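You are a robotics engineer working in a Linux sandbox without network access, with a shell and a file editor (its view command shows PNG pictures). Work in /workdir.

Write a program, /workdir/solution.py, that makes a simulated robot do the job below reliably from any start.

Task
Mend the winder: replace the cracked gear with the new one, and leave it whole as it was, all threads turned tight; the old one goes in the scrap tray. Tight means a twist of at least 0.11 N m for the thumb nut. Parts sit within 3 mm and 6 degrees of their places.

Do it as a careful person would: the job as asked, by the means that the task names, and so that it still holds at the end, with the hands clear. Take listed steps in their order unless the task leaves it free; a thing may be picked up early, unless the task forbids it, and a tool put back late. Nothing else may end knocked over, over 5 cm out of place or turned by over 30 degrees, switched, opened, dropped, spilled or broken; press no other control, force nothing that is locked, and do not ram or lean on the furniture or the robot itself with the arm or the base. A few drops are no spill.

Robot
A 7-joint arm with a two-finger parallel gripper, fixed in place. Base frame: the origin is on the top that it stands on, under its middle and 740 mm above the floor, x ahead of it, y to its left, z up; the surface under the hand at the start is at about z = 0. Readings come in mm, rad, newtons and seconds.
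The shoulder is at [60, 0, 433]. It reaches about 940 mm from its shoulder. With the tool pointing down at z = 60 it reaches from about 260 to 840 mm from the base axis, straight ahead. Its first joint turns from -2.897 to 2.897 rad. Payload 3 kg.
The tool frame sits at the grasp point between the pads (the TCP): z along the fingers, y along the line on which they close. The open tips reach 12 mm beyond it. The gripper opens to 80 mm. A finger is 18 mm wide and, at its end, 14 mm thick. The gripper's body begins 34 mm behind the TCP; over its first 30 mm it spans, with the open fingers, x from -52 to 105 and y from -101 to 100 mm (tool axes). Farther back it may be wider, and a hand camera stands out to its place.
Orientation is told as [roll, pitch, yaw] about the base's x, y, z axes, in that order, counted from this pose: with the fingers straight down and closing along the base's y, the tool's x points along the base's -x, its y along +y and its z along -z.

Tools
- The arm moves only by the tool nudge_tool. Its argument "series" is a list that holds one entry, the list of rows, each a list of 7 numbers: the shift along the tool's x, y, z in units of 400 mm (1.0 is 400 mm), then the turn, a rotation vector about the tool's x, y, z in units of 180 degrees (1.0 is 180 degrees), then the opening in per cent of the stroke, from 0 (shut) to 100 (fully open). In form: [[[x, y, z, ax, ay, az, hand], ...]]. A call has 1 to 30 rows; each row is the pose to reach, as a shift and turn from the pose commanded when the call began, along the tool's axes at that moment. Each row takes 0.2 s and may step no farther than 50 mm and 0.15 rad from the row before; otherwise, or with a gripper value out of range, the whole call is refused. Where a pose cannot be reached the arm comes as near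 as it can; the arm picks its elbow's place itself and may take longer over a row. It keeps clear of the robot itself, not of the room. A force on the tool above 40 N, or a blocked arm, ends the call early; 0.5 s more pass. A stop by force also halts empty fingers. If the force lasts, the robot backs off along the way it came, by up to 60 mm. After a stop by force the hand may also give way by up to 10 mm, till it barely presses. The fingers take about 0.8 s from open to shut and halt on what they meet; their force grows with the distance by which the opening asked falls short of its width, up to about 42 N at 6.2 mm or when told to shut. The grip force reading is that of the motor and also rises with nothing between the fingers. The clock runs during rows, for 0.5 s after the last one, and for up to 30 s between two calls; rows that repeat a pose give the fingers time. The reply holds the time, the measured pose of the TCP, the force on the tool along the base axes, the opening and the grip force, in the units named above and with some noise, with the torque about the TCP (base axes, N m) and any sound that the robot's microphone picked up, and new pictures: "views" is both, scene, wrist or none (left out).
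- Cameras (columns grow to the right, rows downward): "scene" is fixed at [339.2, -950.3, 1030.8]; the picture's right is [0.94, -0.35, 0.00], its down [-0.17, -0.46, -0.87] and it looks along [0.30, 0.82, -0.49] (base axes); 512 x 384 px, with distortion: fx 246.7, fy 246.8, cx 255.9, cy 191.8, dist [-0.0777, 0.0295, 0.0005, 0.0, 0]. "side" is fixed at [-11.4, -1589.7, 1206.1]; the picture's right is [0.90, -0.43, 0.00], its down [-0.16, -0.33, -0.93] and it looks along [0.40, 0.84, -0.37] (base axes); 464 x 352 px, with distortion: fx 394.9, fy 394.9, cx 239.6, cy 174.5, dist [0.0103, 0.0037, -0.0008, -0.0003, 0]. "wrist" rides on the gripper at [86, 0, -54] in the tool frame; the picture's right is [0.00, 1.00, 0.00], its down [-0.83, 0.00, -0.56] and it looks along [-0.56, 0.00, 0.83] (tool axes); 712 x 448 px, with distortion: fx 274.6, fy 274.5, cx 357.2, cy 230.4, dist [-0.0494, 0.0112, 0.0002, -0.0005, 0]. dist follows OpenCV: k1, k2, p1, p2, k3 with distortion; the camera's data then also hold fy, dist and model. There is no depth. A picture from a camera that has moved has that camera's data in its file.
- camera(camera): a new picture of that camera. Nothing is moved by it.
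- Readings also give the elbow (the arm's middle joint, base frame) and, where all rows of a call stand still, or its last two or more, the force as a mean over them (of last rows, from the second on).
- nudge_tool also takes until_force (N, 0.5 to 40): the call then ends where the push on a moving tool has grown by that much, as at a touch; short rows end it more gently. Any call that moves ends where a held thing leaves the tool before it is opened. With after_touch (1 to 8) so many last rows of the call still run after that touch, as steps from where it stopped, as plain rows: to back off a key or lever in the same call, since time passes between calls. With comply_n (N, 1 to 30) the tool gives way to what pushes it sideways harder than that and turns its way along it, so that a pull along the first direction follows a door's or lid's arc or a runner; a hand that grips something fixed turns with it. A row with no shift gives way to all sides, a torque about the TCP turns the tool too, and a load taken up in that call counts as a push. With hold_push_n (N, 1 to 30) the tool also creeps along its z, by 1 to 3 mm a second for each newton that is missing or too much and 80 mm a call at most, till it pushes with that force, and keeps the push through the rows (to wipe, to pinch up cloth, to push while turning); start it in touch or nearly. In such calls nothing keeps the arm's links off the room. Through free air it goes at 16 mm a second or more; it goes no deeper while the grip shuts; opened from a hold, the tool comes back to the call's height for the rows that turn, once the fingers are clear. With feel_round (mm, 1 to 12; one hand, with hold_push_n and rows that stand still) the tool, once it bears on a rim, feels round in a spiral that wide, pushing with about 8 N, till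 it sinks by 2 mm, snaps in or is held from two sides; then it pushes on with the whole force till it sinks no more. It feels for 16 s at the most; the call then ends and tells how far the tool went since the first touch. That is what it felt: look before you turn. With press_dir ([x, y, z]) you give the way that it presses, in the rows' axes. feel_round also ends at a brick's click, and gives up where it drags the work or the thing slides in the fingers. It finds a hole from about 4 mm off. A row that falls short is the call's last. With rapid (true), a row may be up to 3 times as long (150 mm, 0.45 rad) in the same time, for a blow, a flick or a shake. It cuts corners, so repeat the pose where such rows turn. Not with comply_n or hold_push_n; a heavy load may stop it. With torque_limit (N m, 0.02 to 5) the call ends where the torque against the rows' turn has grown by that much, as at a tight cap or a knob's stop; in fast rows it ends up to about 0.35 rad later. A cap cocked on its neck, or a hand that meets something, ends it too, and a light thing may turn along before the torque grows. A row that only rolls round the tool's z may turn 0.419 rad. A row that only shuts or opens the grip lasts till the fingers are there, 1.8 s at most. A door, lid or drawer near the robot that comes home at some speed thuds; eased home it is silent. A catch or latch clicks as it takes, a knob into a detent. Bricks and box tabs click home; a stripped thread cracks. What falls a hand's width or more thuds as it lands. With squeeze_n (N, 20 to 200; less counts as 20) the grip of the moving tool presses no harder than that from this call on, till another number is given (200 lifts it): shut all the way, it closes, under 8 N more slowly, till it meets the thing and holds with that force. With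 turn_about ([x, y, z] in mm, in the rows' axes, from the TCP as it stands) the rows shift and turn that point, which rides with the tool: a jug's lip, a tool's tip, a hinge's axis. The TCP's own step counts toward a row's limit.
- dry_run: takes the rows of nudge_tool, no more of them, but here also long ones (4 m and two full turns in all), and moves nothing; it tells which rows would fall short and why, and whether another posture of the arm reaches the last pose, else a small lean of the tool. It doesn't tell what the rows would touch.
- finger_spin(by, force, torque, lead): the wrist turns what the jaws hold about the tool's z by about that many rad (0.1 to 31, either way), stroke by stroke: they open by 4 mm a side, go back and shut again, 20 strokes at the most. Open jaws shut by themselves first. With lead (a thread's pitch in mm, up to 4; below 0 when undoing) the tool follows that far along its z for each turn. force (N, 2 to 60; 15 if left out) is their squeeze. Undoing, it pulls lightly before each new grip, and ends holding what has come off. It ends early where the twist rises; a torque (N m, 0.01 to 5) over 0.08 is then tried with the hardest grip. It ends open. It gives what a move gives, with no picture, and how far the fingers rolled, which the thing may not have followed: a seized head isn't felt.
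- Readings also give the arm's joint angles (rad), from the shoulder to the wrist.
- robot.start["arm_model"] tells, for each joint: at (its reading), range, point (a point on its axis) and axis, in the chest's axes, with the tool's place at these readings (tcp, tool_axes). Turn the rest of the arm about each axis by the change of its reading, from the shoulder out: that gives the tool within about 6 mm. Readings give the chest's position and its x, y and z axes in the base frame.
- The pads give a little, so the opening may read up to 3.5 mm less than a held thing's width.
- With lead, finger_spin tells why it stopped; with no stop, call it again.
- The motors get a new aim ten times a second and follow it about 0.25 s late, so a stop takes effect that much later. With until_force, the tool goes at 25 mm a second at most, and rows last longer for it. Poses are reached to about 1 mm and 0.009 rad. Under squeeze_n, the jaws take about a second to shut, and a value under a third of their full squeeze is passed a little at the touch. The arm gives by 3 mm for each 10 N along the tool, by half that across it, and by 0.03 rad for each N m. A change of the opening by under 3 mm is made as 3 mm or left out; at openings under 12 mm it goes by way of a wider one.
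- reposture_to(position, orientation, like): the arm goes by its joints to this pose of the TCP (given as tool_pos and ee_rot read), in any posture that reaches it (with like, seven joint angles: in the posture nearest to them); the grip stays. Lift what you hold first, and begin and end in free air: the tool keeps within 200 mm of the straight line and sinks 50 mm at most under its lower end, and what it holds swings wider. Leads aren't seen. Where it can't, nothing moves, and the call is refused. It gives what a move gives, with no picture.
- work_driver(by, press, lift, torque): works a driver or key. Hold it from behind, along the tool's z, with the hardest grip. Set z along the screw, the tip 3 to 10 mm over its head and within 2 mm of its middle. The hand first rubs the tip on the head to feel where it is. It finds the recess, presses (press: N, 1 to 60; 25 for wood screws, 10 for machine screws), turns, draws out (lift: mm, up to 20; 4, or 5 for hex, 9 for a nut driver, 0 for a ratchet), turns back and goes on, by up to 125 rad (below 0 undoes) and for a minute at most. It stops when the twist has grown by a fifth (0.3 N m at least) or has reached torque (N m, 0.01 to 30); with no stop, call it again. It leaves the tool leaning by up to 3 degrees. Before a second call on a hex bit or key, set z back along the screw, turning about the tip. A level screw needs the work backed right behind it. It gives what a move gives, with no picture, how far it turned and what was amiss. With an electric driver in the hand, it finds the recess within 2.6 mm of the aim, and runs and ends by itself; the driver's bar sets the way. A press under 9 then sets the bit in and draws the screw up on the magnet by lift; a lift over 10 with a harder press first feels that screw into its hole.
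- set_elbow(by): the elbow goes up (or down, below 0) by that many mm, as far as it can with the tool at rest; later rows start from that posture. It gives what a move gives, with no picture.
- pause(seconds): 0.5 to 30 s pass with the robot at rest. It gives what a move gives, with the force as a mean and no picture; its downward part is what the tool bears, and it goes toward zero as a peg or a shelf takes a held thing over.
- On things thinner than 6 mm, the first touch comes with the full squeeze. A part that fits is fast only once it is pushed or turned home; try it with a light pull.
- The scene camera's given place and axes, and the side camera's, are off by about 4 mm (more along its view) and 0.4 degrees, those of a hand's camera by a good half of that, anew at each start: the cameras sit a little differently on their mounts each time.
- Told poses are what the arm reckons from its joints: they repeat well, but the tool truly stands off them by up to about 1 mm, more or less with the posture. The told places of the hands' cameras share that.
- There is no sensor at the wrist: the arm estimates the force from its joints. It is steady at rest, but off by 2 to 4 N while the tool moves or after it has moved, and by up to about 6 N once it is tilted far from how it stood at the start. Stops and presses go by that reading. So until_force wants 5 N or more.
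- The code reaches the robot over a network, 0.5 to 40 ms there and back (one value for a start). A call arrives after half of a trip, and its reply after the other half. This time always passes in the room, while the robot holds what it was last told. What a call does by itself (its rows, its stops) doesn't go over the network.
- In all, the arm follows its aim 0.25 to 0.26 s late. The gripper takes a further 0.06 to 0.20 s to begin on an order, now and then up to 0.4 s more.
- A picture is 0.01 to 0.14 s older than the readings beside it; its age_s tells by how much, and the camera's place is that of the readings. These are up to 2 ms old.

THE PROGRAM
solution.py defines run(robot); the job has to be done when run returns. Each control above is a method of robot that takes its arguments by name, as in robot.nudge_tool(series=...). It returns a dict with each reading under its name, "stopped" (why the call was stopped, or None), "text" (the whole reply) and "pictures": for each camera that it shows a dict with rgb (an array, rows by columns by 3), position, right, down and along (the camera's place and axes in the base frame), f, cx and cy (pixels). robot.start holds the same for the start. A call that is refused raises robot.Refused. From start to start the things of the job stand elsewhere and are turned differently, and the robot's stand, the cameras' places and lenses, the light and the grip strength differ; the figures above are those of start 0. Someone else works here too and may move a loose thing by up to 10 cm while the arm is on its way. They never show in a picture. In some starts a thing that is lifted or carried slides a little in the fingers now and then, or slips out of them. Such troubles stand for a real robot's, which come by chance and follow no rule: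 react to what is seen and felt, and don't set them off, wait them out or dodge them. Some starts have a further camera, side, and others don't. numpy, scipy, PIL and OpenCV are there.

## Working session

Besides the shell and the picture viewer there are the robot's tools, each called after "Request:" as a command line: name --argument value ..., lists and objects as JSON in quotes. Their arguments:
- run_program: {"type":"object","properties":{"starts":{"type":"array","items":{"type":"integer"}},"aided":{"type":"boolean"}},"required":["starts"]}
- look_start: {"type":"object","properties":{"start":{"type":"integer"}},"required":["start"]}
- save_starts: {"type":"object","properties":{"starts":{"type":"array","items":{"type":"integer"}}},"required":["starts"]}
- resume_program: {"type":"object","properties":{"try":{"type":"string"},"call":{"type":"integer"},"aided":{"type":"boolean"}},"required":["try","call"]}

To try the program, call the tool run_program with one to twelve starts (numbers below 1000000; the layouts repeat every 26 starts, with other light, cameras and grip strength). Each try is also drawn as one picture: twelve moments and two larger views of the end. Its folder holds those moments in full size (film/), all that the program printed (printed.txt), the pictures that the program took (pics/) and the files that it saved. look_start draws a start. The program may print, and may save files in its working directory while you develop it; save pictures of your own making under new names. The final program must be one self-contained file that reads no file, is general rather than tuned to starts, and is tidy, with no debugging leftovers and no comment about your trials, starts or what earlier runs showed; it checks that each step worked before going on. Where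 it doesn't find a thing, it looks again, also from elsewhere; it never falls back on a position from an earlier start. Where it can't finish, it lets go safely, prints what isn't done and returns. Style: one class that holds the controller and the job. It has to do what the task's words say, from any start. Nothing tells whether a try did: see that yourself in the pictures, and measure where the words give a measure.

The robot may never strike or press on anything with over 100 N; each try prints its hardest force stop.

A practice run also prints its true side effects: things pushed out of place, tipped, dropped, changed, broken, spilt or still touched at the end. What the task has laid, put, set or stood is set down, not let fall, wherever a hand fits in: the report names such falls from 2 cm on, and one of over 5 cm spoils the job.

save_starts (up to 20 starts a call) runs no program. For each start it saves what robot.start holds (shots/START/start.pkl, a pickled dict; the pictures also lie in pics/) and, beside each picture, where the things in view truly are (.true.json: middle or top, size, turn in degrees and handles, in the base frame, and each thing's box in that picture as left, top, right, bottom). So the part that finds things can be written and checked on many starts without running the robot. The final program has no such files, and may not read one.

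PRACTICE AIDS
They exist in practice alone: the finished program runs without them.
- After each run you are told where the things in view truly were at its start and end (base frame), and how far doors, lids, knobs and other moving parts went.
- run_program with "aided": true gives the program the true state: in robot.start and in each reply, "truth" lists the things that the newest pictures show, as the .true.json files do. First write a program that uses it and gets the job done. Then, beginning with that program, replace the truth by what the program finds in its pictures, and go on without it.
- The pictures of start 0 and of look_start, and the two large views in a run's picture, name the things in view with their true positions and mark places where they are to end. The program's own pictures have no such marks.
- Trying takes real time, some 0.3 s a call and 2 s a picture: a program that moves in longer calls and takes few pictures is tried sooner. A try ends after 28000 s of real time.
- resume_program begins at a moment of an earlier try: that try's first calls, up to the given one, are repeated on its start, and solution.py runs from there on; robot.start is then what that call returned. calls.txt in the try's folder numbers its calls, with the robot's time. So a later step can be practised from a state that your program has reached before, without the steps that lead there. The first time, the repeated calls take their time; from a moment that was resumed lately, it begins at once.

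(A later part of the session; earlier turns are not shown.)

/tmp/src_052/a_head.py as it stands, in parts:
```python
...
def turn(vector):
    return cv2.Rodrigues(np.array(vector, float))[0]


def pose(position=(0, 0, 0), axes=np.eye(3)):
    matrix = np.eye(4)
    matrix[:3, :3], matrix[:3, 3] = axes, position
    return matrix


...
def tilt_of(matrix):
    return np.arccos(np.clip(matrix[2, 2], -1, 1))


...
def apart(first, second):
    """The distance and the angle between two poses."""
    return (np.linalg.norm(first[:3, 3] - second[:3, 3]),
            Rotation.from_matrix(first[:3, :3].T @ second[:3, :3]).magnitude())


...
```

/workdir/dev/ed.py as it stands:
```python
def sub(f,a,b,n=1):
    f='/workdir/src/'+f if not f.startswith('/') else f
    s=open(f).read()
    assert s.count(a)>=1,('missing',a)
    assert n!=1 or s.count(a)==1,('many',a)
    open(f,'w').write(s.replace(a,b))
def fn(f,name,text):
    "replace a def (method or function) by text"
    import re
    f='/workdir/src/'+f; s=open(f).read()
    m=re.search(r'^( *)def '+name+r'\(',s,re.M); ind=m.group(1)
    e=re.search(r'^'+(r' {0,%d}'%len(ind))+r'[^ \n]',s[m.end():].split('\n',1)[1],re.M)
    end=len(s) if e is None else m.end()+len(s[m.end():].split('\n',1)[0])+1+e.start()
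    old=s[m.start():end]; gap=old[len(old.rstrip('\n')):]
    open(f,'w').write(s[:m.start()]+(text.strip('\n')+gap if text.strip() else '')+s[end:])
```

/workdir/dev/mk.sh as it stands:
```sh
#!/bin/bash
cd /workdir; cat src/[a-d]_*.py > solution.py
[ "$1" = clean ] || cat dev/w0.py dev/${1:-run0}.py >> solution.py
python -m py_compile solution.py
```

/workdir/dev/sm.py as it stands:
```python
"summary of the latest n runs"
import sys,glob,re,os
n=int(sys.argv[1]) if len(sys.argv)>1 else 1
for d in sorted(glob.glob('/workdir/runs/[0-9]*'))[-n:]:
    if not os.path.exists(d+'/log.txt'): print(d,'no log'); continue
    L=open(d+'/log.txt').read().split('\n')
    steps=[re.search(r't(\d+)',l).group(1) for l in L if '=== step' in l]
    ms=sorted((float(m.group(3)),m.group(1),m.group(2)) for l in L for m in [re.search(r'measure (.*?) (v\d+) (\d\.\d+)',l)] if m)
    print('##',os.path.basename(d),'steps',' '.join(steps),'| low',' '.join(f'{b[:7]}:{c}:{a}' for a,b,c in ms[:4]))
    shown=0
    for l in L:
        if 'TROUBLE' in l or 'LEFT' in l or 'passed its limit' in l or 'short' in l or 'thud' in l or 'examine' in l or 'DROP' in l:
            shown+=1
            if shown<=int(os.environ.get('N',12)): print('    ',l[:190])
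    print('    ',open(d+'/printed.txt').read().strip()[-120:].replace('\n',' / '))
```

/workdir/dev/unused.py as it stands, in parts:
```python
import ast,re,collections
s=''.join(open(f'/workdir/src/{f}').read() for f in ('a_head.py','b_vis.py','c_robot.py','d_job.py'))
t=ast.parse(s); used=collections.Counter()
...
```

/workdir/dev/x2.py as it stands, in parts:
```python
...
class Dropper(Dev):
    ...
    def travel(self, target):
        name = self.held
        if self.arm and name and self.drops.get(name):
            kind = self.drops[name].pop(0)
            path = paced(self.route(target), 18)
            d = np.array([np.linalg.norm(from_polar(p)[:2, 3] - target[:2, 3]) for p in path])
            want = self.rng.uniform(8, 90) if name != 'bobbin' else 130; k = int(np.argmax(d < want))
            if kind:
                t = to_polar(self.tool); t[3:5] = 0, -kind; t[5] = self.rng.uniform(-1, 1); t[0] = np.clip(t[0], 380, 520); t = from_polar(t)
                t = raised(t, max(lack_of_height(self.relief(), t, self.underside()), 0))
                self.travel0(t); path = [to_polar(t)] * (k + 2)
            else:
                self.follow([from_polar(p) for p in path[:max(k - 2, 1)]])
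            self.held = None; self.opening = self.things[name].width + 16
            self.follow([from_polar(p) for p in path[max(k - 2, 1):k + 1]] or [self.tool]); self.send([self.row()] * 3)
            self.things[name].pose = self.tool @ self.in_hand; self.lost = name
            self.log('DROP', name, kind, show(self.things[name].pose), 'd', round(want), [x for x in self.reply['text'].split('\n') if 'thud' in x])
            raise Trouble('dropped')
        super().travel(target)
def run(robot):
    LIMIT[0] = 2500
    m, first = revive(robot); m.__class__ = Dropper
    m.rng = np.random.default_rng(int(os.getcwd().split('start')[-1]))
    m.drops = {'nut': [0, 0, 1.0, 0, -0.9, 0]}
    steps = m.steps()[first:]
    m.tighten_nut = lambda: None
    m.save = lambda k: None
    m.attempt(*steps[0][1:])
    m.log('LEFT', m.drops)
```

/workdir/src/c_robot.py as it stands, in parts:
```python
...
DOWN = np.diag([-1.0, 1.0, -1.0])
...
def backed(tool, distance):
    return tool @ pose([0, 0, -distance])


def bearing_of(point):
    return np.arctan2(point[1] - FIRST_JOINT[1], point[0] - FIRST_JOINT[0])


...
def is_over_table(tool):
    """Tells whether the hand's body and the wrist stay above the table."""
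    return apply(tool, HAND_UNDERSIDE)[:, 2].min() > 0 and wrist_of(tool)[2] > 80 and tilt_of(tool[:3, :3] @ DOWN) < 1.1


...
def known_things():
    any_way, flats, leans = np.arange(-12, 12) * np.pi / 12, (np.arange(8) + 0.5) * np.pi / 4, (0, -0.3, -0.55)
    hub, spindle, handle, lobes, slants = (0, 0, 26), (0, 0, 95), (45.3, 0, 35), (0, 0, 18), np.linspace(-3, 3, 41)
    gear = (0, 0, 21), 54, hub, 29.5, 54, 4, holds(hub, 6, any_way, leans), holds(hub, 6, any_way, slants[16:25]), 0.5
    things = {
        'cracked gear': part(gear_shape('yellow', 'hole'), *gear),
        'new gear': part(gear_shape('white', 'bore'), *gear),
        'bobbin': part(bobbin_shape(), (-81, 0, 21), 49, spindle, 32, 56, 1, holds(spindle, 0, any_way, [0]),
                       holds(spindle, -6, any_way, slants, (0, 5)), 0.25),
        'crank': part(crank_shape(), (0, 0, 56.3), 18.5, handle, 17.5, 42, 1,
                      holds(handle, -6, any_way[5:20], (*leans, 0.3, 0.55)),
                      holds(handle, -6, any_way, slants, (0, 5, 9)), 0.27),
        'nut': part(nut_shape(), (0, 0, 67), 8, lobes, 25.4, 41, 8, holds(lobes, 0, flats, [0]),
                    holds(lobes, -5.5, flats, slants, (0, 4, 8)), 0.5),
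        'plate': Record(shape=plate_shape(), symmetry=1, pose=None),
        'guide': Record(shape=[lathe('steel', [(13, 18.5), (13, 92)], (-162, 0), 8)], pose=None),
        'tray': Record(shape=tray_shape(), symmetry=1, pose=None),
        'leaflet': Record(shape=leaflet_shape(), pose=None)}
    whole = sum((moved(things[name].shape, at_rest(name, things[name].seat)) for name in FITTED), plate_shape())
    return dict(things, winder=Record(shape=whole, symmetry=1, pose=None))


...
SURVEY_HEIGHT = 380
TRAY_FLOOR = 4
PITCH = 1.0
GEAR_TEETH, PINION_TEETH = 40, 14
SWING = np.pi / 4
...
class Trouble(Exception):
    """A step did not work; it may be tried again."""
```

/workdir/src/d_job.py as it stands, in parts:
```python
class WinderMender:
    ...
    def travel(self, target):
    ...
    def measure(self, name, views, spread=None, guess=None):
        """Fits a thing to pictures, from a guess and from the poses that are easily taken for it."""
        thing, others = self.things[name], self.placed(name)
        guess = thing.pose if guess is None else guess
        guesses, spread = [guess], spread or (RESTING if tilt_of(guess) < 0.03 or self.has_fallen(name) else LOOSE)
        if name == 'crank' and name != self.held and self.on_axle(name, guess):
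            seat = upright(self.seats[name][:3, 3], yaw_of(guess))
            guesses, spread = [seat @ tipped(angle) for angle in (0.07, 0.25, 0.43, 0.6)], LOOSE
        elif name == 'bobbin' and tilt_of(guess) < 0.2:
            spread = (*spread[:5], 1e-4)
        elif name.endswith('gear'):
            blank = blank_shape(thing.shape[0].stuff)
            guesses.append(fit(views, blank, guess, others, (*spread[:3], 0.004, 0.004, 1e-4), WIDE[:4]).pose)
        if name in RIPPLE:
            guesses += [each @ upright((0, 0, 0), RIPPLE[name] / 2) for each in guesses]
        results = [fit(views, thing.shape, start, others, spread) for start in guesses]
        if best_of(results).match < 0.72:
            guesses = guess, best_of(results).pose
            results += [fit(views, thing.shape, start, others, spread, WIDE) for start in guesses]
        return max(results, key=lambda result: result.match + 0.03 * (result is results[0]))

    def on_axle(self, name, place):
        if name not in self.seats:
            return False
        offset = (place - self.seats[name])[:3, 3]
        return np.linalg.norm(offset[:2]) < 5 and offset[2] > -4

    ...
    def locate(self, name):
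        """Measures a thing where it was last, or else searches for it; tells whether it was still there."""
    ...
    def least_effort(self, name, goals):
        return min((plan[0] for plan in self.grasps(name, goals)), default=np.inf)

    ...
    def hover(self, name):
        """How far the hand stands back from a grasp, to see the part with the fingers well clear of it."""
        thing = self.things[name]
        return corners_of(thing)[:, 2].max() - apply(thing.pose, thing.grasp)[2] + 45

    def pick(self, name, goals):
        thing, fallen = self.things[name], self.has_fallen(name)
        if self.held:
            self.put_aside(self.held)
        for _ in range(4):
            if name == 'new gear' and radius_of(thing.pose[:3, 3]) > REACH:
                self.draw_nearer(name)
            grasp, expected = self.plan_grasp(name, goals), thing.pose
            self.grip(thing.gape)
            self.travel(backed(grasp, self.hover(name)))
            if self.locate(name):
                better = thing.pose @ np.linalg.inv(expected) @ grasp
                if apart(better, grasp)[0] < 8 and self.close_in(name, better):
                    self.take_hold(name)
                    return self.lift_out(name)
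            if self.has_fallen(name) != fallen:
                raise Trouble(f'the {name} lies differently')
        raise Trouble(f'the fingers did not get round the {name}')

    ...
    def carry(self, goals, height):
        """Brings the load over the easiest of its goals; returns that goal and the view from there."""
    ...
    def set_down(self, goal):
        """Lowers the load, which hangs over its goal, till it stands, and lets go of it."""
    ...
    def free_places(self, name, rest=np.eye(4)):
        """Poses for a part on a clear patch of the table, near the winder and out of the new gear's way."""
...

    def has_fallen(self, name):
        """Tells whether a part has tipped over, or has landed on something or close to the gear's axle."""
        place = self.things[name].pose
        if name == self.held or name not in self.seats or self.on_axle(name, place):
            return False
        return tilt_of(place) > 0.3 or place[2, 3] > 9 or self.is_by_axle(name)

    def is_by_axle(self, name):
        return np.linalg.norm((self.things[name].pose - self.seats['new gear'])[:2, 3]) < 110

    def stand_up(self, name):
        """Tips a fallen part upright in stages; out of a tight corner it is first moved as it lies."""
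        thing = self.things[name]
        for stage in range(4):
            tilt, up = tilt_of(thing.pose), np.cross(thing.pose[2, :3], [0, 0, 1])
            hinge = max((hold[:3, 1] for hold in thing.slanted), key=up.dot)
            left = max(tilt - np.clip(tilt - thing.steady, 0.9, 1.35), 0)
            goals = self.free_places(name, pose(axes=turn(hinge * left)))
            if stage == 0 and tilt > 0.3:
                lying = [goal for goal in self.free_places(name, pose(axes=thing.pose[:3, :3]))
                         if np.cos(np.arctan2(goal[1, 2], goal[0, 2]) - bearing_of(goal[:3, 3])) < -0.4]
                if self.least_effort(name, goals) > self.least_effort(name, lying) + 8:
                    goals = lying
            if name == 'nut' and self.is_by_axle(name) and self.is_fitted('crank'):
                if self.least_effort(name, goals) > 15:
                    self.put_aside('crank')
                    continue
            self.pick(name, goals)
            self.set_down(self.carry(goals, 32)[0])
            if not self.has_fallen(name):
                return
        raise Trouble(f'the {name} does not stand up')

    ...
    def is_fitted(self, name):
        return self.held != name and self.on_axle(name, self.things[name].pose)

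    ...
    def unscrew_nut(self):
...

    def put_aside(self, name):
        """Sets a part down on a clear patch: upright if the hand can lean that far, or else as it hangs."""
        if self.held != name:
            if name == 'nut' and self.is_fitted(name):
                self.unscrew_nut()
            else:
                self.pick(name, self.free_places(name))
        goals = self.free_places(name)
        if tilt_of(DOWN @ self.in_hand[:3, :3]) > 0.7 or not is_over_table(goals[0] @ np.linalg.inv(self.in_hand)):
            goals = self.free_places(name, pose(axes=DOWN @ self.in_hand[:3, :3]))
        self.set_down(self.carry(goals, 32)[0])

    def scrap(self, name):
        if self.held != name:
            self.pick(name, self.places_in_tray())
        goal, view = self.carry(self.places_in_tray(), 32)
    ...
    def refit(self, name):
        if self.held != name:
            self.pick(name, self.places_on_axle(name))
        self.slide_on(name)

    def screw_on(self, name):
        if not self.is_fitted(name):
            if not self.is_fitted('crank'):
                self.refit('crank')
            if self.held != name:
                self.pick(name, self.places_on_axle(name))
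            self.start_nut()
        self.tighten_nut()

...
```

```bash
cd /workdir && ls runs | tail -3 && cut -c1-190 runs/056_start338/log.txt | head -60
```

```text
054_start338
055_start338
056_start338
[122 t210]   travel [577.51   0.3  224.     0.     0.26   0.  ] q [ 0.1   0.51  0.21  1.89 -0.12  1.02  0.07]
[125 t214]   travel [577.51   0.66 224.    -0.     0.26   0.  ] q [ 0.34  0.52  0.35  1.89 -0.2   1.02  0.13]
[128 t217]   travel [568.47   0.48 224.    -0.     0.27   0.  ] q [ 0.22  0.49  0.27  1.93 -0.15  1.01  0.11]
[131 t229]   travel [577.56   0.28 116.19  -0.     0.26   0.  ] q [ 0.12  0.72  0.16  1.86 -0.15  0.83  0.1 ]
[134 t232]   travel [577.56   0.53 135.17   0.     0.26   0.  ] q [ 0.3   0.69  0.24  1.87 -0.21  0.87  0.14]
[137 t235]   travel [573.15   0.4  116.19   0.     0.26   0.  ] q [ 0.21  0.72  0.2   1.87 -0.18  0.84  0.11]
[138 t236]   examine nut v138 True best 0.94 [547.25 251.79  87.  ] 130 (569.9,218.1,34.0 y11.5 t1.6)  cpu 22.6
[139 t236]   grasp nut [555.1    0.4   53.83   0.72   0.13  -1.36] hold (2.1,-5.0,19.7 y-67.5 t43.0)
[143 t259]   travel [561.12   0.34  87.51   0.71   0.16  -1.31] q [0.05 0.82 0.14 1.84 0.71 0.95 0.57]
[144 t260]   measure nut v144 0.66 (569.8,218.9,34.4 y12.3 t1.6) moved [-0.09  0.81  0.36] 
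[146 t263]   measure nut v146 0.66 (569.7,219.1,34.5 y12.0 t1.6) moved [-0.09  0.19  0.08] 
[148 t266]   measure nut v148 0.63 (569.4,219.7,35.2 y11.4 t2.6) moved [-0.25  0.63  0.75] 
[152 t271]   travel [535.06   0.19  51.7    0.1    0.72  -0.18] q [0.16 1.03 0.01 1.48 0.07 1.36 0.12]
[153 t272]   measure nut v153 0.78 (582.9,100.8,30.4 y68.6 t5.8) moved [ 2.64  0.65 -1.46] 
   [155] nudge_tool {'until_force': 6} STOP tool_pos: [585.6, 99.6, 22.2] | force: [-2.3, -0.6, 0.6] | stopped in row 8: the force on the tool changed by as much as was asked; the commanded 
[155 t276]   let go nut (580.6,100.1,1.5 y67.7 t0.4) [-2.3, -0.6, 0.6] [0.1, -0.15, -0.13] [0.143, 1.176, 0.014, 1.299, 0.08, 1.487, 0.115]
[158 t279]   measure nut v158 0.88 (579.4,99.6,0.5 y67.7 t0.0) moved [-0.65 -0.39  0.48] 
[159 t279]   grasp nut [528.82   0.19  18.53  -0.    -0.    -0.19] hold (0.0,0.0,18.0 y-67.5 t0.0)
[162 t283]   travel [528.81   0.19  63.58  -0.    -0.    -0.19] q [ 0.22  0.69 -0.02  2.2   0.06  0.24  0.14]
[163 t284]   measure nut v163 0.81 (580.2,99.9,-0.2 y67.6 t0.0) moved [ 0.83  0.27 -0.73] 
[165 t288]   measure nut v165 0.89 (580.1,99.9,0.1 y67.8 t0.1) moved [-0.06 -0.01  0.35] 
[168 t290]   measure nut v168 0.87 (580.4,100.9,0.0 y67.6 t1.0) moved [ 0.31  1.15 -0.11] 
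   [169] nudge_tool {} STOP tool_pos: [580.3, 99.9, 33.1] | force: [-1.1, 0.4, -0.5] | stopped in row 4: the held thing left the tool; the commanded pose is now the measured one
[169 t292] TROUBLE the nut slipped out of the fingers
[172 t296]   travel [559.28   0.01 224.    -0.     0.28   0.  ] q [ 0.09  0.46 -0.09  1.96  0.05  1.   -0.03]
[175 t301]   travel [559.28   0.38 224.    -0.     0.28   0.  ] q [ 0.32  0.46  0.07  1.96 -0.04  1.    0.03]
[178 t304]   travel [549.92   0.19 224.    -0.     0.29   0.  ] q [ 0.2   0.44 -0.01  1.98  0.    1.    0.  ]
[181 t317]   travel [553.44   0.06  84.12   0.     0.28   0.  ] q [ 0.11  0.75 -0.05  1.91  0.04  0.77 -0.03]
[184 t322]   travel [553.44   0.32  95.9    0.     0.28   0.  ] q [ 0.29  0.72  0.03  1.92 -0.03  0.78  0.02]
[187 t324]   travel [548.83   0.19  84.12  -0.     0.29   0.  ] q [ 0.19  0.74 -0.    1.93  0.01  0.77 -0.01]
[188 t325]   examine nut v188 True best 0.85 [580.23 100.92  14.94] 130 (580.1,100.5,0.0 y23.7 t0.0)  cpu 18.1
[189 t325]   grasp nut [529.77   0.19  18.    -0.     0.    -0.17] hold (0.0,0.0,18.0 y-22.5 t0.0)
[192 t339]   travel [529.77   0.19  63.05  -0.     0.    -0.17] q [ 0.22  0.7  -0.02  2.2   0.06  0.24  0.12]
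[193 t340]   measure nut v193 0.81 (580.6,100.6,-0.1 y23.0 t0.0) moved [ 0.44  0.07 -0.13] 
[195 t344]   measure nut v195 0.90 (580.4,100.6,0.3 y23.2 t0.0) moved [-0.21  0.03  0.44] 
[197 t346]   measure nut v197 0.90 (580.3,101.4,0.4 y23.8 t0.5) moved [-0.06  0.78  0.08] 
[201 t350]   travel [530.28   0.19  49.67  -0.01  -0.     0.19] q [ 0.17  0.74  0.01  2.17 -0.09  0.24 -0.12]
[202 t350]   measure nut v202 0.87 (581.3,99.7,32.2 y44.1 t0.4) moved [ 0.9   0.26 -0.28] 
   [204] nudge_tool {'until_force': 6} STOP tool_pos: [579.8, 99.2, 17.8] | force: [-0.2, -0.8, 1.8] | stopped in row 10: the force on the tool changed by as much as was asked; the commanded
[204 t355]   let go nut (579.8,99.9,-0.1 y45.1 t0.2) [-0.2, -0.8, 1.8] [0.13, 0.14, 0.08] [0.157, 0.826, 0.017, 2.126, -0.098, 0.19, -0.134]
[207 t358]   measure nut v207 0.81 (579.5,100.0,-0.2 y45.0 t0.0) moved [-0.45 -0.02 -0.24] 
[207 t358] === done 2
   cpu 47.7 mount [-0.15 -1.28 -2.68]
[208 t358]   grasp crank [594.04   0.5   89.06  -0.02   0.07   0.02] hold (45.3,0.0,35.0 y-15.0 t0.0)
[211 t363]   travel [597.74   0.5  144.14  -0.02   0.07   0.02] q [ 0.42  0.63  0.09  1.96 -0.12  0.62  0.07]
[212 t364]   measure crank v212 0.90 (547.0,251.6,58.4 y44.4 t11.2) moved [-0.27 -0.27  1.08] 
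[214 t368]   measure crank v214 0.81 (547.7,251.2,57.4 y45.0 t9.9) moved [ 0.66 -0.39 -1.  ] 
[216 t370]   measure crank v216 0.81 (547.6,251.3,57.4 y45.0 t10.0) moved [-0.03  0.15  0.04] 
[221 t379]   travel [674.33   0.31  66.81  -0.01   0.02   0.2 ] q [ 0.24  0.96  0.08  1.58 -0.13  0.62 -0.13]
[222 t380]   measure crank v222 0.83 (670.4,174.6,32.6 y44.6 t0.8) moved [-0.1   0.4   0.49] 
   [224] nudge_tool {'until_force': 6} STOP tool_pos: [702.0, 205.1, 35.6] | force: [0.0, 0.9, 1.5] | stopped in row 10: the force on the tool changed by as much as was asked; the commanded 
[224 t384]   let go crank (669.8,174.0,0.8 y45.0 t0.1) [0.0, 0.9, 1.5] [-0.18, 0.0, 0.05] [0.23, 1.037, 0.086, 1.543, -0.124, 0.583, -0.145]
[227 t388]   measure crank v227 0.76 (669.9,174.1,0.0 y44.8 t0.1) moved [0.05 0.24 0.02] 
[227 t388] === done 3
   cpu 2.0 mount [-0.15 -1.28 -2.68]
[228 t388]   grasp bobbin [472.     0.42 116.01  -0.     0.     0.1 ] hold (-0.0,0.0,95.0 y-15.0 t0.0)
[231 t392]   travel [472.     0.42 178.01  -0.     0.     0.1 ] q [ 0.26  0.29  0.15  2.48 -0.1   0.37 -0.03]
[232 t393]   measure bobbin v232 0.95 (489.9,194.4,21.4 y45.1 t0.1) moved [-0.2   0.01  0.38] 
[234 t398]   measure bobbin v234 0.91 (490.0,194.6,20.7 y45.1 t0.1) moved [ 0.11  0.21 -0.71] 
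[237 t401]   measure cracked gear v237 0.47 (547.6,252.5,20.7 y44.9 t0.0) moved [ 0.36  0.7  -0.35] 
```

```bash
cd /workdir && python - <<'E'
import sys; sys.path.insert(0,'dev')
from ed import *
sub('d_job.py','''        if self.held != name:
            if name == 'nut' and self.is_fitted(name):
                self.unscrew_nut()
            else:
                self.pick(name, self.free_places(name))
        goals = self.free_places(name)
''','''        goals = self.free_places(name)
        if name == 'nut' and self.is_fitted(name):
            self.unscrew_nut()
        elif self.held != name:
            if apart(self.things[name].pose, goals[0])[0] < 50:
                return
            self.pick(name, goals)
''')
E
sed -i "s/want = self.rng.uniform(8, 90) if/want = self.rng.uniform(20, 60) if/; s/m.drops = {'nut': \[0, 0, 1.0, 0, -0.9, 0\]}/m.drops = {'nut': [0, 0, 0]}/" dev/x2.py; bash dev/mk.sh x2; for d in runs/053_start{341,344,350,354,357,362} runs/055_start338; do echo $d $(grep "step 8 done" $d/log.txt); done
```

```text
runs/053_start341 [316 t506] === step 8 done
runs/053_start344 [263 t425] === step 8 done
runs/053_start350 [268 t431] === step 8 done
runs/053_start354 [266 t436] === step 8 done
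runs/053_start357 [272 t448] === step 8 done
runs/053_start362 [294 t465] === step 8 done
runs/055_start338 [275 t445] === step 8 done
```

```bash
cd /workdir && python - <<'E'
import sys; sys.path.insert(0,'dev')
from ed import *
fn('d_job.py','put_aside','''
    def put_aside(self, name):
        """Sets a part down on a clear patch: upright if the hand can lean that far, or else as it hangs."""
        if name == 'nut' and self.is_fitted(name):
            self.unscrew_nut()
        elif self.held != name:
            goals = self.free_places(name)
            if apart(self.things[name].pose, goals[0])[0] < 50:
                return
            self.pick(name, goals)
        goals = self.free_places(name)
        if tilt_of(DOWN @ self.in_hand[:3, :3]) > 0.7 or not is_over_table(goals[0] @ np.linalg.inv(self.in_hand)):
            goals = self.free_places(name, pose(axes=DOWN @ self.in_hand[:3, :3]))
        self.set_down(self.carry(goals, 32)[0])
''')
E
bash dev/mk.sh x2
```

```text
(no output)
```

Request:
resume_program --try "053_start344" --call 263

```text
start 344: the program ran to its end; ended at 979 s after 353 calls; force stops 0; side effects: yw nut is still touched; picture: runs/057_start344/film.png
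truly, at the start (base frame, mm): new gear middle [809.0, -286.0, 22.0], turned -114.0 degrees; bobbin middle [484.0, -210.0, 77.0], turned 0.0 degrees; crank middle [587.0, -210.0, 78.0], turned 0.0 degrees; thumb nut middle [565.0, -210.0, 76.0], turned 0.0 degrees; cracked gear middle [565.0, -210.0, 43.0], turned 0.0 degrees; scrap tray top [90.0, -290.0, 4.0], turned 0.0 degrees; leaflet middle [423.0, 42.0, 133.0], turned -2.0 degrees
truly, at the end (base frame, mm): new gear middle [565.0, -210.0, 43.0], turned -90.0 degrees; bobbin middle [484.0, -209.0, 77.0], turned -1.0 degrees; crank middle [589.0, -210.0, 77.0], turned 0.0 degrees; thumb nut middle [565.0, -210.0, 81.0], turned 68.0 degrees; cracked gear middle [89.0, -288.0, 26.0], turned -45.0 degrees; scrap tray top [90.0, -290.0, 4.0], turned 0.0 degrees; leaflet middle [423.0, 42.0, 133.0], turned -2.0 degrees
revived /workdir/runs/053_start344/state8.pkl
Trouble: dropped.
Trouble: the crank does not sit right.
Trouble: dropped.
Trouble: dropped.
```

Request:
resume_program --try "053_start350" --call 268

```text
start 350: the program ran to its end; ended at 796 s after 225 calls; force stops 0; side effects: yw bobbin is still touched; picture: runs/058_start350/film.png
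truly, at the start (base frame, mm): new gear middle [836.0, -276.0, 22.0], turned -80.0 degrees; bobbin middle [534.0, -160.0, 77.0], turned 0.0 degrees; crank middle [637.0, -160.0, 78.0], turned 0.0 degrees; thumb nut middle [615.0, -160.0, 76.0], turned 0.0 degrees; cracked gear middle [615.0, -160.0, 43.0], turned 0.0 degrees; scrap tray top [140.0, -240.0, 4.0], turned 0.0 degrees; leaflet middle [368.0, 86.0, 133.0], turned 2.0 degrees
truly, at the end (base frame, mm): new gear middle [615.0, -160.0, 43.0], turned -88.0 degrees; bobbin middle [534.0, -160.0, 77.0], turned -4.0 degrees; crank middle [639.0, -159.0, 77.0], turned 2.0 degrees; cracked gear middle [139.0, -237.0, 26.0], turned -45.0 degrees; scrap tray top [140.0, -240.0, 4.0], turned 0.0 degrees; leaflet middle [368.0, 86.0, 133.0], turned 2.0 degrees; scrap tray middle [140.0, -240.0, 11.0], turned 0.0 degrees
revived /workdir/runs/053_start350/state8.pkl
Trouble: dropped.
Trouble: dropped.
Trouble: the arm did not get there.
Trouble: the arm did not get there.
Trouble: the arm did not get there.
Trouble: the arm did not get there.
Trouble: the arm did not get there.
Trouble: the arm did not get there.
Trouble: the arm did not get there.
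Trouble: the arm did not get there.
Trouble: the arm did not get there.
Trouble: the arm did not get there.
Trouble: the arm did not get there.
Trouble: the arm did not get there.
```

Request:
resume_program --try "053_start354" --call 266

```text
start 354: the program ran to its end; ended at 654 s after 139 calls; force stops 0; side effects: yw nut is still touched; picture: runs/059_start354/film.png
truly, at the start (base frame, mm): new gear middle [827.0, -294.0, 22.0], turned -86.0 degrees; bobbin middle [484.0, -260.0, 77.0], turned 0.0 degrees; crank middle [587.0, -260.0, 78.0], turned 0.0 degrees; thumb nut middle [565.0, -260.0, 76.0], turned 0.0 degrees; cracked gear middle [565.0, -260.0, 43.0], turned 0.0 degrees; scrap tray top [90.0, -340.0, 4.0], turned 0.0 degrees; scrap tray middle [90.0, -340.0, 11.0], turned 0.0 degrees
truly, at the end (base frame, mm): new gear middle [565.0, -259.0, 43.0], turned -89.0 degrees; bobbin middle [484.0, -260.0, 77.0], turned -2.0 degrees; crank middle [589.0, -261.0, 77.0], turned 1.0 degrees; thumb nut middle [565.0, -260.0, 81.0], turned -112.0 degrees; cracked gear middle [89.0, -340.0, 26.0], turned -67.0 degrees; scrap tray top [90.0, -340.0, 4.0], turned 0.0 degrees; leaflet middle [510.0, 3.0, 133.0], turned 1.0 degrees
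revived /workdir/runs/053_start354/state8.pkl
Trouble: dropped.
Trouble: dropped.
Trouble: dropped.
```

```bash
cd /workdir && N=20 python dev/sm.py 3
```

```text
## 057_start344 steps  | low nut:v461:0.7 crank:v494:0.75 crank:v423:0.76 crank:v306:0.77
     [277 t442] DROP nut 0 (548.2,-242.8,102.7 y45.9 t0.1) d 48 []
     [277 t442] TROUBLE dropped
     [296 t468]   examine nut v296 True best 0.86 [ 548.16 -242.84  102.7 ] 130 (505.0,-265.9,12.6 y-13.4 t88.1)  cpu 14.1
     [361 t573]   examine nut v361 True best 0.89 [ 280.54 -215.46    4.46] 130 (278.7,-218.1,0.0 y21.5 t0.0)  cpu 16.0
     [381 t610] TROUBLE the crank does not sit right
        [395] nudge_tool {}  tool_pos: [546.9, -240.4, 120.1] | force: [-0.3, 0.0, 0.5] | heard: thud
     [396 t631] DROP nut 0 (546.8,-240.2,102.9 y104.1 t0.4) d 36 []
     [396 t631] TROUBLE dropped
     [416 t661]   examine nut v416 True best 0.78 [ 546.76 -240.24  102.89] 130 (517.9,-278.7,0.0 y3.3 t0.0)  cpu 18.9
        [510] nudge_tool {}  tool_pos: [537.0, -253.7, 121.8] | force: [1.0, -0.1, 0.0] | heard: thud
     [511 t815] DROP nut 0 (536.5,-254.0,104.3 y100.3 t0.3) d 59 []
     [511 t815] TROUBLE dropped
     [531 t844]   examine nut v531 True best 0.82 [ 536.54 -253.98  104.31] 130 (509.4,-285.2,0.0 y45.0 t0.0)  cpu 18.8
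     [616 t979] LEFT {'nut': []}
     uns/053_start344/state8.pkl / Trouble: dropped. / Trouble: the crank does not sit right. / Trouble: dropped. / Trouble: dropped.
## 058_start350 steps  | low nut:v328:0.78 nut:v402:0.79 nut:v368:0.8 crank:v348:0.81
        [282] nudge_tool {}  tool_pos: [619.5, -209.8, 120.9] | force: [-0.6, 0.7, -0.1] | heard: thud
     [283 t450] DROP nut 0 (618.9,-208.8,102.6 y48.9 t0.4) d 56 []
     [283 t450] TROUBLE dropped
     [302 t477]   examine nut v302 True best 0.88 [ 618.85 -208.84  102.58] 130 (608.2,-243.1,0.0 y33.1 t0.0)  cpu 16.2
     [377 t598] DROP nut 0 (595.6,-188.5,102.4 y-29.6 t0.3) d 38 []
     [377 t598] TROUBLE dropped
     [396 t627]   examine nut v396 True best 0.82 [ 595.6  -188.54  102.4 ] 130 (516.6,-226.4,0.0 y7.4 t0.0)  cpu 17.5
     [424 t677] TROUBLE the arm did not get there
     [430 t688] TROUBLE the arm did not get there
     [436 t698] TROUBLE the arm did not get there
     [442 t709] TROUBLE the arm did not get there
     [449 t720] TROUBLE the arm did not get there
     [456 t732] TROUBLE the arm did not get there
     [463 t744] TROUBLE the arm did not get there
     [469 t754] TROUBLE the arm did not get there
     [475 t765] TROUBLE the arm did not get there
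     [481 t775] TROUBLE the arm did not get there
     [487 t786] TROUBLE the arm did not get there
     [493 t796] TROUBLE the arm did not get there
     [493 t796] LEFT {'nut': [0]}
     t get there. / Trouble: the arm did not get there. / Trouble: the arm did not get there. / Trouble: the arm did not get there.
## 059_start354 steps  | low nut:v385:0.8 nut:v370:0.81 nut:v271:0.85 nut:v372:0.85
     [280 t454] DROP nut 0 (577.3,-292.1,96.5 y53.0 t0.2) d 45 []
     [280 t454] TROUBLE dropped
     [299 t482]   examine nut v299 True best 0.94 [ 577.32 -292.15   96.53] 130 (589.4,-396.2,0.0 y17.2 t0.0)  cpu 17.9
     [313 t508] DROP nut 0 (564.0,-274.8,102.1 y59.7 t0.4) d 27 []
     [313 t508] TROUBLE dropped
     [332 t535]   examine nut v332 True best 0.93 [ 563.97 -274.79  102.08] 130 (582.6,-390.6,0.0 y16.8 t0.0)  cpu 16.9
     [346 t561] DROP nut 0 (572.6,-272.1,97.3 y60.7 t0.2) d 28 []
     [346 t561] TROUBLE dropped
     [365 t588]   examine nut v365 True best 0.85 [ 572.64 -272.13   97.27] 130 (587.2,-304.5,33.4 y3.9 t2.0)  cpu 18.6
     [405 t654] LEFT {'nut': []}
     revived /workdir/runs/053_start354/state8.pkl / Trouble: dropped. / Trouble: dropped. / Trouble: dropped.
```

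```bash
cd /workdir && awk '/t627/,/t698/' runs/058_start350/log.txt | cut -c1-260 | head -40; echo; awk '/t468/,/t573/' runs/057_start344/log.txt | grep -v travel | cut -c1-200 | head -40
```

```text
[396 t627]   examine nut v396 True best 0.82 [ 595.6  -188.54  102.4 ] 130 (516.6,-226.4,0.0 y7.4 t0.0)  cpu 17.5
[397 t627]   grasp nut [509.63  -0.46  18.    -0.     0.     1.77] hold (-0.0,0.0,18.0 y67.5 t0.0)
[401 t645]   travel [509.63  -0.46  63.05  -0.     0.     1.77] q [-0.62  0.68  0.11  2.25 -0.3   0.22 -1.54]
[402 t646]   measure nut v402 0.79 (515.8,-225.5,0.1 y9.5 t0.0) moved [-0.84  0.88  0.11] 
   [403] nudge_tool {'until_force': 8} STOP tool_pos: [516.0, -226.8, 33.8] | force: [-2.0, -2.9, 3.9] | stopped in row 10: the force on the tool changed by as much as was asked; the commanded pose now lies on the row's line, as far along as the tool got
[405 t649]   grasp nut [508.49  -0.46  18.11  -0.     0.     1.8 ] hold (-0.0,0.0,18.0 y67.5 t0.0)
[408 t653]   travel [508.5   -0.46  63.16  -0.     0.     1.8 ] q [-0.62  0.68  0.11  2.25 -0.33  0.23 -1.56]
[409 t654]   measure nut v409 0.83 (515.8,-225.4,-0.0 y9.0 t0.0) moved [ 0.06  0.07 -0.12] 
   [410] nudge_tool {'until_force': 8} STOP tool_pos: [516.1, -226.7, 30.9] | force: [0.2, -4.1, 2.7] | stopped in row 11: the force on the tool changed by as much as was asked; the commanded pose now lies on the row's line, as far along as the tool got
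[412 t658]   grasp nut [508.52  -0.46  17.98  -0.     0.     1.01] hold (0.0,-0.0,18.0 y22.5 t0.0)
[415 t664]   travel [508.53  -0.46  63.03  -0.     0.     1.01] q [-0.49  0.67  0.02  2.26 -0.08  0.21 -0.95]
[416 t664]   measure nut v416 0.83 (516.2,-225.5,0.3 y8.2 t0.0) moved [ 0.34 -0.07  0.29] 
   [417] nudge_tool {'until_force': 8} STOP tool_pos: [516.2, -225.5, 53.1] | force: [0.0, 0.3, 0.9] | stopped in row 5: the force on the tool changed by as much as was asked; the commanded pose now lies on the row's line, as far along as the tool got
[419 t667]   grasp nut [508.85  -0.46  18.27  -0.     0.    -1.36] hold (-0.0,0.0,18.0 y-112.5 t0.0)
   [424] nudge_tool {'until_force': 12} STOP tool_pos: [517.0, -225.8, 73.5] | force: [0.8, -0.9, -0.3] | stopped in row 5: the force on the tool changed by as much as was asked; the commanded pose now lies on the row's line, as far along as the tool got
[424 t677]   travel [508.88  -0.46  63.32  -0.     0.    -1.36] q [-0.26  0.65 -0.14  2.26  0.39  0.24  1.07]
[424 t677] TROUBLE the arm did not get there
[426 t681]   travel [450.    -0.46 150.    -0.     0.     0.  ] q [-0.47  0.33  0.01  2.54 -0.02  0.27  0.02]
[427 t681]   grasp nut [508.85  -0.46  18.27  -0.     0.    -1.36] hold (-0.0,0.0,18.0 y-112.5 t0.0)
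   [430] nudge_tool {'until_force': 12} STOP tool_pos: [517.4, -226.1, 73.5] | force: [1.1, 1.8, 2.5] | stopped in row 5: the force on the tool changed by as much as was asked; the commanded pose now lies on the row's line, as far along as the tool got
[430 t688]   travel [508.88  -0.46  63.32  -0.     0.    -1.36] q [-0.24  0.66 -0.15  2.25  0.42  0.26  1.04]
[430 t688] TROUBLE the arm did not get there
[432 t691]   travel [450.    -0.46 150.    -0.     0.     0.  ] q [-0.44  0.33 -0.02  2.54  0.    0.27  0.01]
[433 t691]   grasp nut [508.85  -0.46  18.27  -0.     0.    -1.36] hold (-0.0,0.0,18.0 y-112.5 t0.0)
   [436] nudge_tool {'until_force': 12} STOP tool_pos: [517.3, -225.5, 72.9] | force: [-1.1, 0.1, 3.4] | stopped in row 5: the force on the tool changed by as much as was asked; the commanded pose now lies on the row's line, as far along as the tool got
[436 t698]   travel [508.88  -0.46  63.32  -0.     0.    -1.36] q [-0.24  0.66 -0.16  2.25  0.45  0.26  1.01]

[296 t468]   examine nut v296 True best 0.86 [ 548.16 -242.84  102.7 ] 130 (505.0,-265.9,12.6 y-13.4 t88.1)  cpu 14.1
[297 t468]   grasp crank [594.1   -0.36  83.59  -0.07   0.19   0.1 ] hold (45.3,0.0,35.0 y-15.0 t0.0)
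[301 t481]   measure crank v301 0.91 (564.6,-209.0,57.2 y-0.2 t7.7) moved [ 0.18  0.44 -1.51] 
[303 t485]   measure crank v303 0.81 (564.2,-209.3,57.5 y-0.0 t9.5) moved [-0.34 -0.29  0.32] 
[306 t488]   measure crank v306 0.77 (564.5,-209.0,57.6 y0.6 t9.6) moved [0.29 0.32 0.09] 
[313 t500]   measure crank v313 0.87 (329.7,-323.6,31.8 y-23.0 t0.3) moved [ 0.08  0.43 -0.11] 
   [315] nudge_tool {'until_force': 6} STOP tool_pos: [370.9, -341.9, 36.1] | force: [-2.1, 0.7, 0.5] | stopped in row 9: the force on the tool changed by as much as was asked; the commanded pose now 
[315 t504]   let go crank (329.5,-324.8,0.3 y-22.4 t0.2) [-2.1, 0.7, 0.5] [-0.08, -0.31, 0.15] [-0.859, 0.709, -0.003, 2.396, -0.15, -0.016, -0.044]
[318 t508]   measure crank v318 0.79 (329.7,-324.7,0.3 y-22.6 t0.0) moved [ 0.24 -0.36  0.26] 
[319 t508]   grasp nut [525.14  -0.58  17.82   0.87   0.34  -1.27] hold (1.7,4.2,21.3 y-112.5 t34.4)
[324 t516]   measure nut v324 0.80 (505.2,-264.8,13.0 y-12.3 t88.1) moved [0.21 1.17 0.42] 
[326 t520]   measure nut v326 0.91 (505.4,-265.5,14.2 y-12.5 t87.8) moved [ 0.16 -0.74  1.22] 
[329 t523]   measure nut v329 0.86 (505.2,-265.5,14.6 y-13.1 t87.5) moved [-0.14 -0.04  0.36] 
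[335 t532]   measure nut v335 0.88 (281.2,-211.8,36.7 y159.6 t28.7) moved [0.75 2.93 0.9 ] 
   [337] nudge_tool {'until_force': 6} STOP tool_pos: [283.5, -213.7, 25.4] | force: [-1.3, 0.2, 1.8] | stopped in row 9: the force on the tool changed by as much as was asked; the commanded pose now 
[337 t536]   let go nut (280.6,-215.8,5.1 y154.9 t28.8) [-1.3, 0.2, 1.8] [-0.16, -0.16, 0.1] [-0.979, 0.716, 0.126, 2.779, -0.023, -0.368, -1.621]
[361 t573]   examine nut v361 True best 0.89 [ 280.54 -215.46    4.46] 130 (278.7,-218.1,0.0 y21.5 t0.0)  cpu 16.0
```

View /workdir/runs/058_start350/film.png

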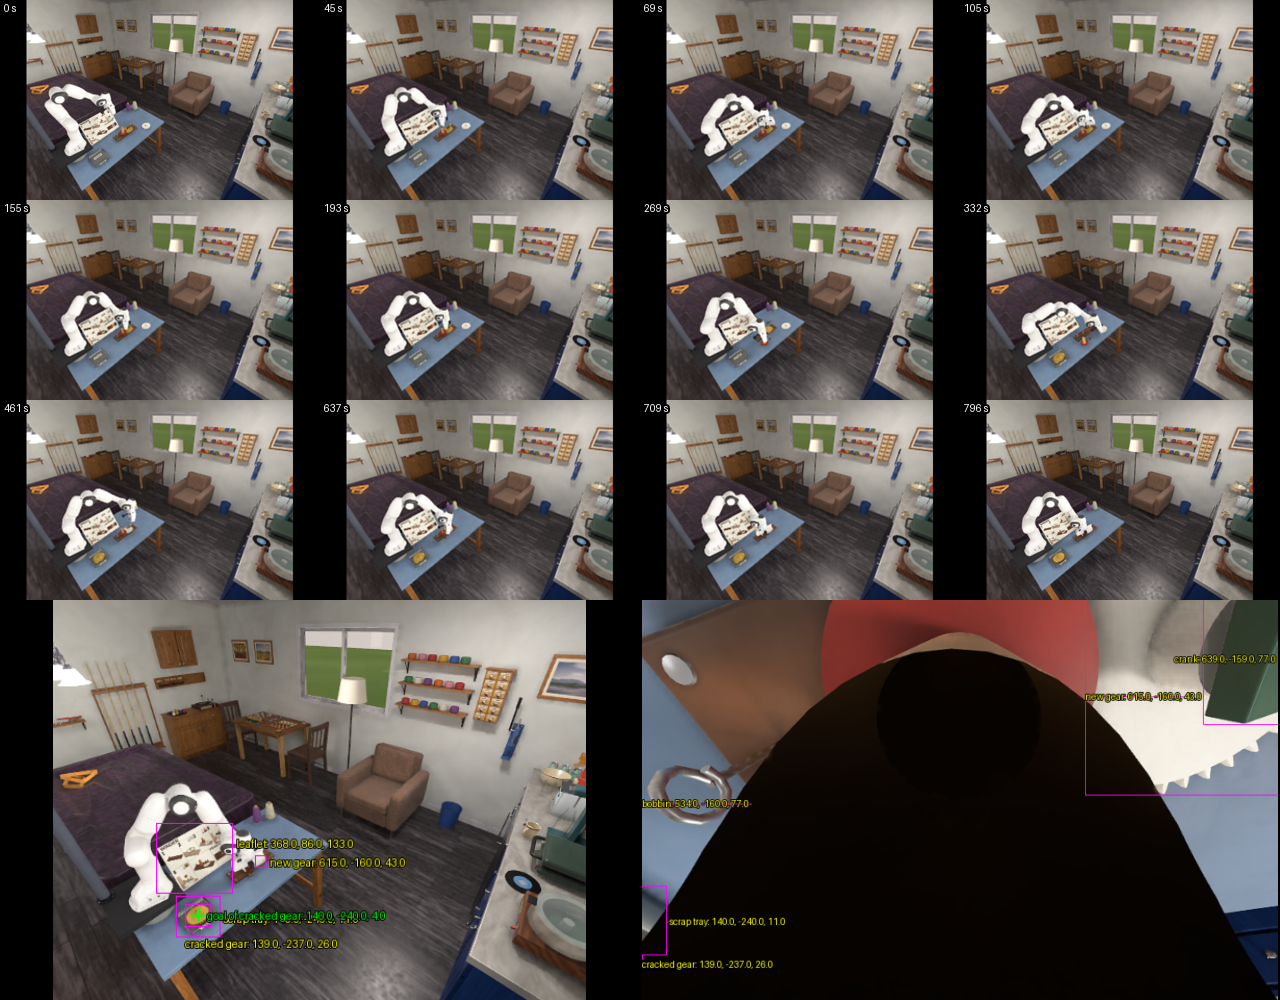

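```bash
cd /workdir && python - <<'E'
import sys; sys.path.insert(0,'dev')
from ed import *
fn('d_job.py','has_fallen','''
    def has_fallen(self, name):
        """Tells whether a part has tipped over, or has landed on something or close to the winder."""
        place = self.things[name].pose
        if name == self.held or name not in self.seats or self.on_axle(name, place):
            return False
        return tilt_of(place) > 0.3 or place[2, 3] > 9 or self.is_by_winder(name)
''')
fn('d_job.py','is_by_axle','''
    def is_by_winder(self, name):
        x, y = (np.linalg.inv(self.things['plate'].pose) @ self.things[name].pose)[:2, 3]
        return np.hypot(x - np.clip(x, GUIDE[0], 0), y) < 100
''')
fn('d_job.py','stand_up','''
    def next_rests(self, name, may_lie=True):
        """Poses on a clear patch for a fallen part: nearer to upright, or as it lies if that is much easier."""
        thing = self.things[name]
        tilt, up = tilt_of(thing.pose), np.cross(thing.pose[2, :3], [0, 0, 1])
        hinge = max((hold[:3, 1] for hold in thing.slanted), key=up.dot)
        left = max(tilt - np.clip(tilt - thing.steady, 0.9, 1.35), 0)
        goals = self.free_places(name, pose(axes=turn(hinge * left)))
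        if may_lie and tilt > 0.3:
            lying = [goal for goal in self.free_places(name, pose(axes=thing.pose[:3, :3]))
                     if np.cos(np.arctan2(goal[1, 2], goal[0, 2]) - bearing_of(goal[:3, 3])) < -0.4]
            if self.least_effort(name, goals) > self.least_effort(name, lying) + 8:
                return lying
        return goals

    def stand_up(self, name):
        """Tips a fallen part upright in stages; parts of the winder that hem the nut in are taken off first."""
        for other in ('crank', 'bobbin') if name == 'nut' and self.is_by_winder(name) else ():
            if self.is_fitted(other) and self.least_effort(name, self.next_rests(name)) > 15:
                self.put_aside(other)
        for stage in range(4):
            goals = self.next_rests(name, stage == 0)
            self.pick(name, goals)
            self.set_down(self.carry(goals, 32)[0])
            if not self.has_fallen(name):
                return
        raise Trouble(f'the {name} does not stand up')
''')
sub('d_job.py','''            if not self.is_fitted('crank'):
                self.refit('crank')
''','''            for other in ('bobbin', 'crank'):
                if not self.is_fitted(other):
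                    self.refit(other)
''')
sub('d_job.py','''            self.travel(backed(grasp, self.hover(name)))
            if self.locate(name):''','''            self.blocked.append(grasp)  # It stays there if the arm is stopped on the way.
            self.travel(backed(grasp, self.hover(name)))
            self.blocked.pop()
            if self.locate(name):''')
sub('c_robot.py',"[(13, 18.5), (13, 92)], (-162, 0), 8)]","[(13, 18.5), (13, 92)], GUIDE, 8)]")
sub('c_robot.py',"TRAY_FLOOR = 4\n","TRAY_FLOOR = 4\nGUIDE = (-162, 0)\n")
E
cat dev/hem.py; cat dev/lib.py | head -40
```

```text
import sys; sys.path.insert(0,'/workdir/dev')
from lib import *
class M(WinderMender):
    def __init__(s,f):
        d=pickle.load(open('/workdir/runs/'+f,'rb')); s.__dict__.update(d['state']); s.things=known_things(); s.reply=dict(finger_gap=50)
        for n,p in d['poses'].items(): s.things[n].pose=p
def dense(gap):
    P=[]
    for side in (-1,1):
        for z in np.arange(12,-35,-4):
            out=np.interp(-z,(-12,13,45),(14,18,33)); half=np.interp(-z,(-12,13,45),(9,10,13))
            P+=[(x,side*(gap/2+y),z) for x in np.linspace(-half,half,5) for y in np.linspace(0,out,5)]
    P+=[(x,y,-34) for x in np.linspace(-24,24,9) for y in np.linspace(-100,100,35)]
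    P+=[(x,y,-51) for x in np.linspace(-52,104,27) for y in np.linspace(-45,45,15)]
    return np.array(P)
def depth(things,pts):
    worst=0
    for t in things:
        loc=apply(np.linalg.inv(t.pose),pts)
        for b in t.shape:
            q=loc[np.linalg.norm(loc-b.middle,axis=1)<b.radius]
            if len(q): worst=max(worst,(-(q@b.planes[:,:3].T+b.planes[:,3]).max(1)).max())
    return worst
def hit(m,name,g,gap):
    D=dense(gap); pts=np.concatenate([apply(backed(g,d),D) for d in np.arange(0,50,5)])
    return depth([t for n,t in m.things.items() if t.pose is not None and n not in (name,'leaflet','tray')],pts)
def spots():
    for r in (29,40,52):
        for a in np.arange(0,181,30):
            p=r*np.array([np.cos(np.radians(a)),-np.sin(np.radians(a))])
            if np.linalg.norm(p-[-81,0])>58 and not (abs(p[1])<20 and p[0]>0): yield 'gear',(*p,32.9)
    for a in (0,45,90,135,180): yield 'flange',(-81+35*np.cos(np.radians(a)),-35*np.sin(np.radians(a)),41.7)
    for p in ((78,0),(65,-40),(-45,-62),(0,-72),(-135,-35)): yield 'low',(*p,18.5 if abs(p[1])<50 else 0)
import os,sys,pickle,time,json
src=''.join(open('/workdir/src/'+f).read() for f in sorted(os.listdir('/workdir/src')) if f.endswith('.py') and f[0] in 'abcd')
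exec(compile(src,'solution','exec'))
np.set_printoptions(precision=2,suppress=True,linewidth=170)
def draw(view,things,idx=None,sc=2,box=None):
    im=cv2.resize(np.clip(view.rgb,0,255).astype(np.uint8),None,fx=sc,fy=sc,interpolation=cv2.INTER_CUBIC)
    for i in (range(len(things)) if idx is None else idx):
        b=outline(view,things,i)
        if not len(b.points): continue
        px=project(view,apply(things[i].pose,b.points)); off,pl=find_edges(view,px,b,2)
        for q,o,w in zip(px,off,pl):
            col=(0,255,0) if (abs(o)<0.6 and w>.5) else (0,255,255) if (abs(o)<1.2 and w>.5) else (255,0,255)
            cv2.circle(im,tuple(np.round(((q+.5)*sc-.5)*16).astype(int)),12,col,-1,cv2.LINE_AA,4)
    if box: im=im[int(box[1]*sc):int(box[3]*sc),int(box[0]*sc):int(box[2]*sc)]
    return im
def save(f,rgb): cv2.imwrite(f,np.ascontiguousarray(np.clip(rgb,0,255).astype(np.uint8)[...,::-1]))
def montage(ims,cols):
    h=max(i.shape[0] for i in ims); w=max(i.shape[1] for i in ims); rows=-(-len(ims)//cols)
    W=np.zeros((h*rows,w*cols,3),np.uint8)
    for k,i in enumerate(ims): W[(k//cols)*h:(k//cols)*h+i.shape[0],(k%cols)*w:(k%cols)*w+i.shape[1]]=i
    return W
def light_of(run):
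    import glob
    f=sorted(glob.glob('/workdir/runs/*_'+run.split('_')[1]+'/pics/000_wrist.png'))[0]
    return table_colour(np.ascontiguousarray(cv2.imread(f)[...,::-1]))
def loadview(run,n,mount=None):
    d=pickle.load(open(f'/workdir/runs/{run}/v{n:03d}.pkl','rb'))
    v=make_view(d['pic'],d['mount'] if mount is None else mount,light_of(run),[Record(shape=finger_shape(d['gap']),pose=d['tool']),STAND]); v.d=d
    return v
TH=known_things()
def scene(v,name):
    P=v.d['poses']; th=Record(shape=TH[name].shape,pose=P[name])
    return th,[Record(shape=TH[n].shape,pose=p) for n,p in P.items() if p is not None and n!=name]
def zoom(v,th,others,size=440):
    px=project(v,corners_of(th)); lo,hi=px.min(0),px.max(0); c=(lo+hi)/2; h=max((hi-lo).max()/2+10,25); sc=size/(2*h)
    c=np.clip(c,h,np.maximum(np.array([712,448])-h,h))
    return draw(v,[th]+others,[0],sc=sc,box=(c[0]-h,c[1]-h,c[0]+h,c[1]+h))
def overlay(run,n,name,spread=RESTING,size=440,guess=None):
    v=loadview(run,n); th,o=scene(v,name)
    if guess is not None: th.pose=guess
```

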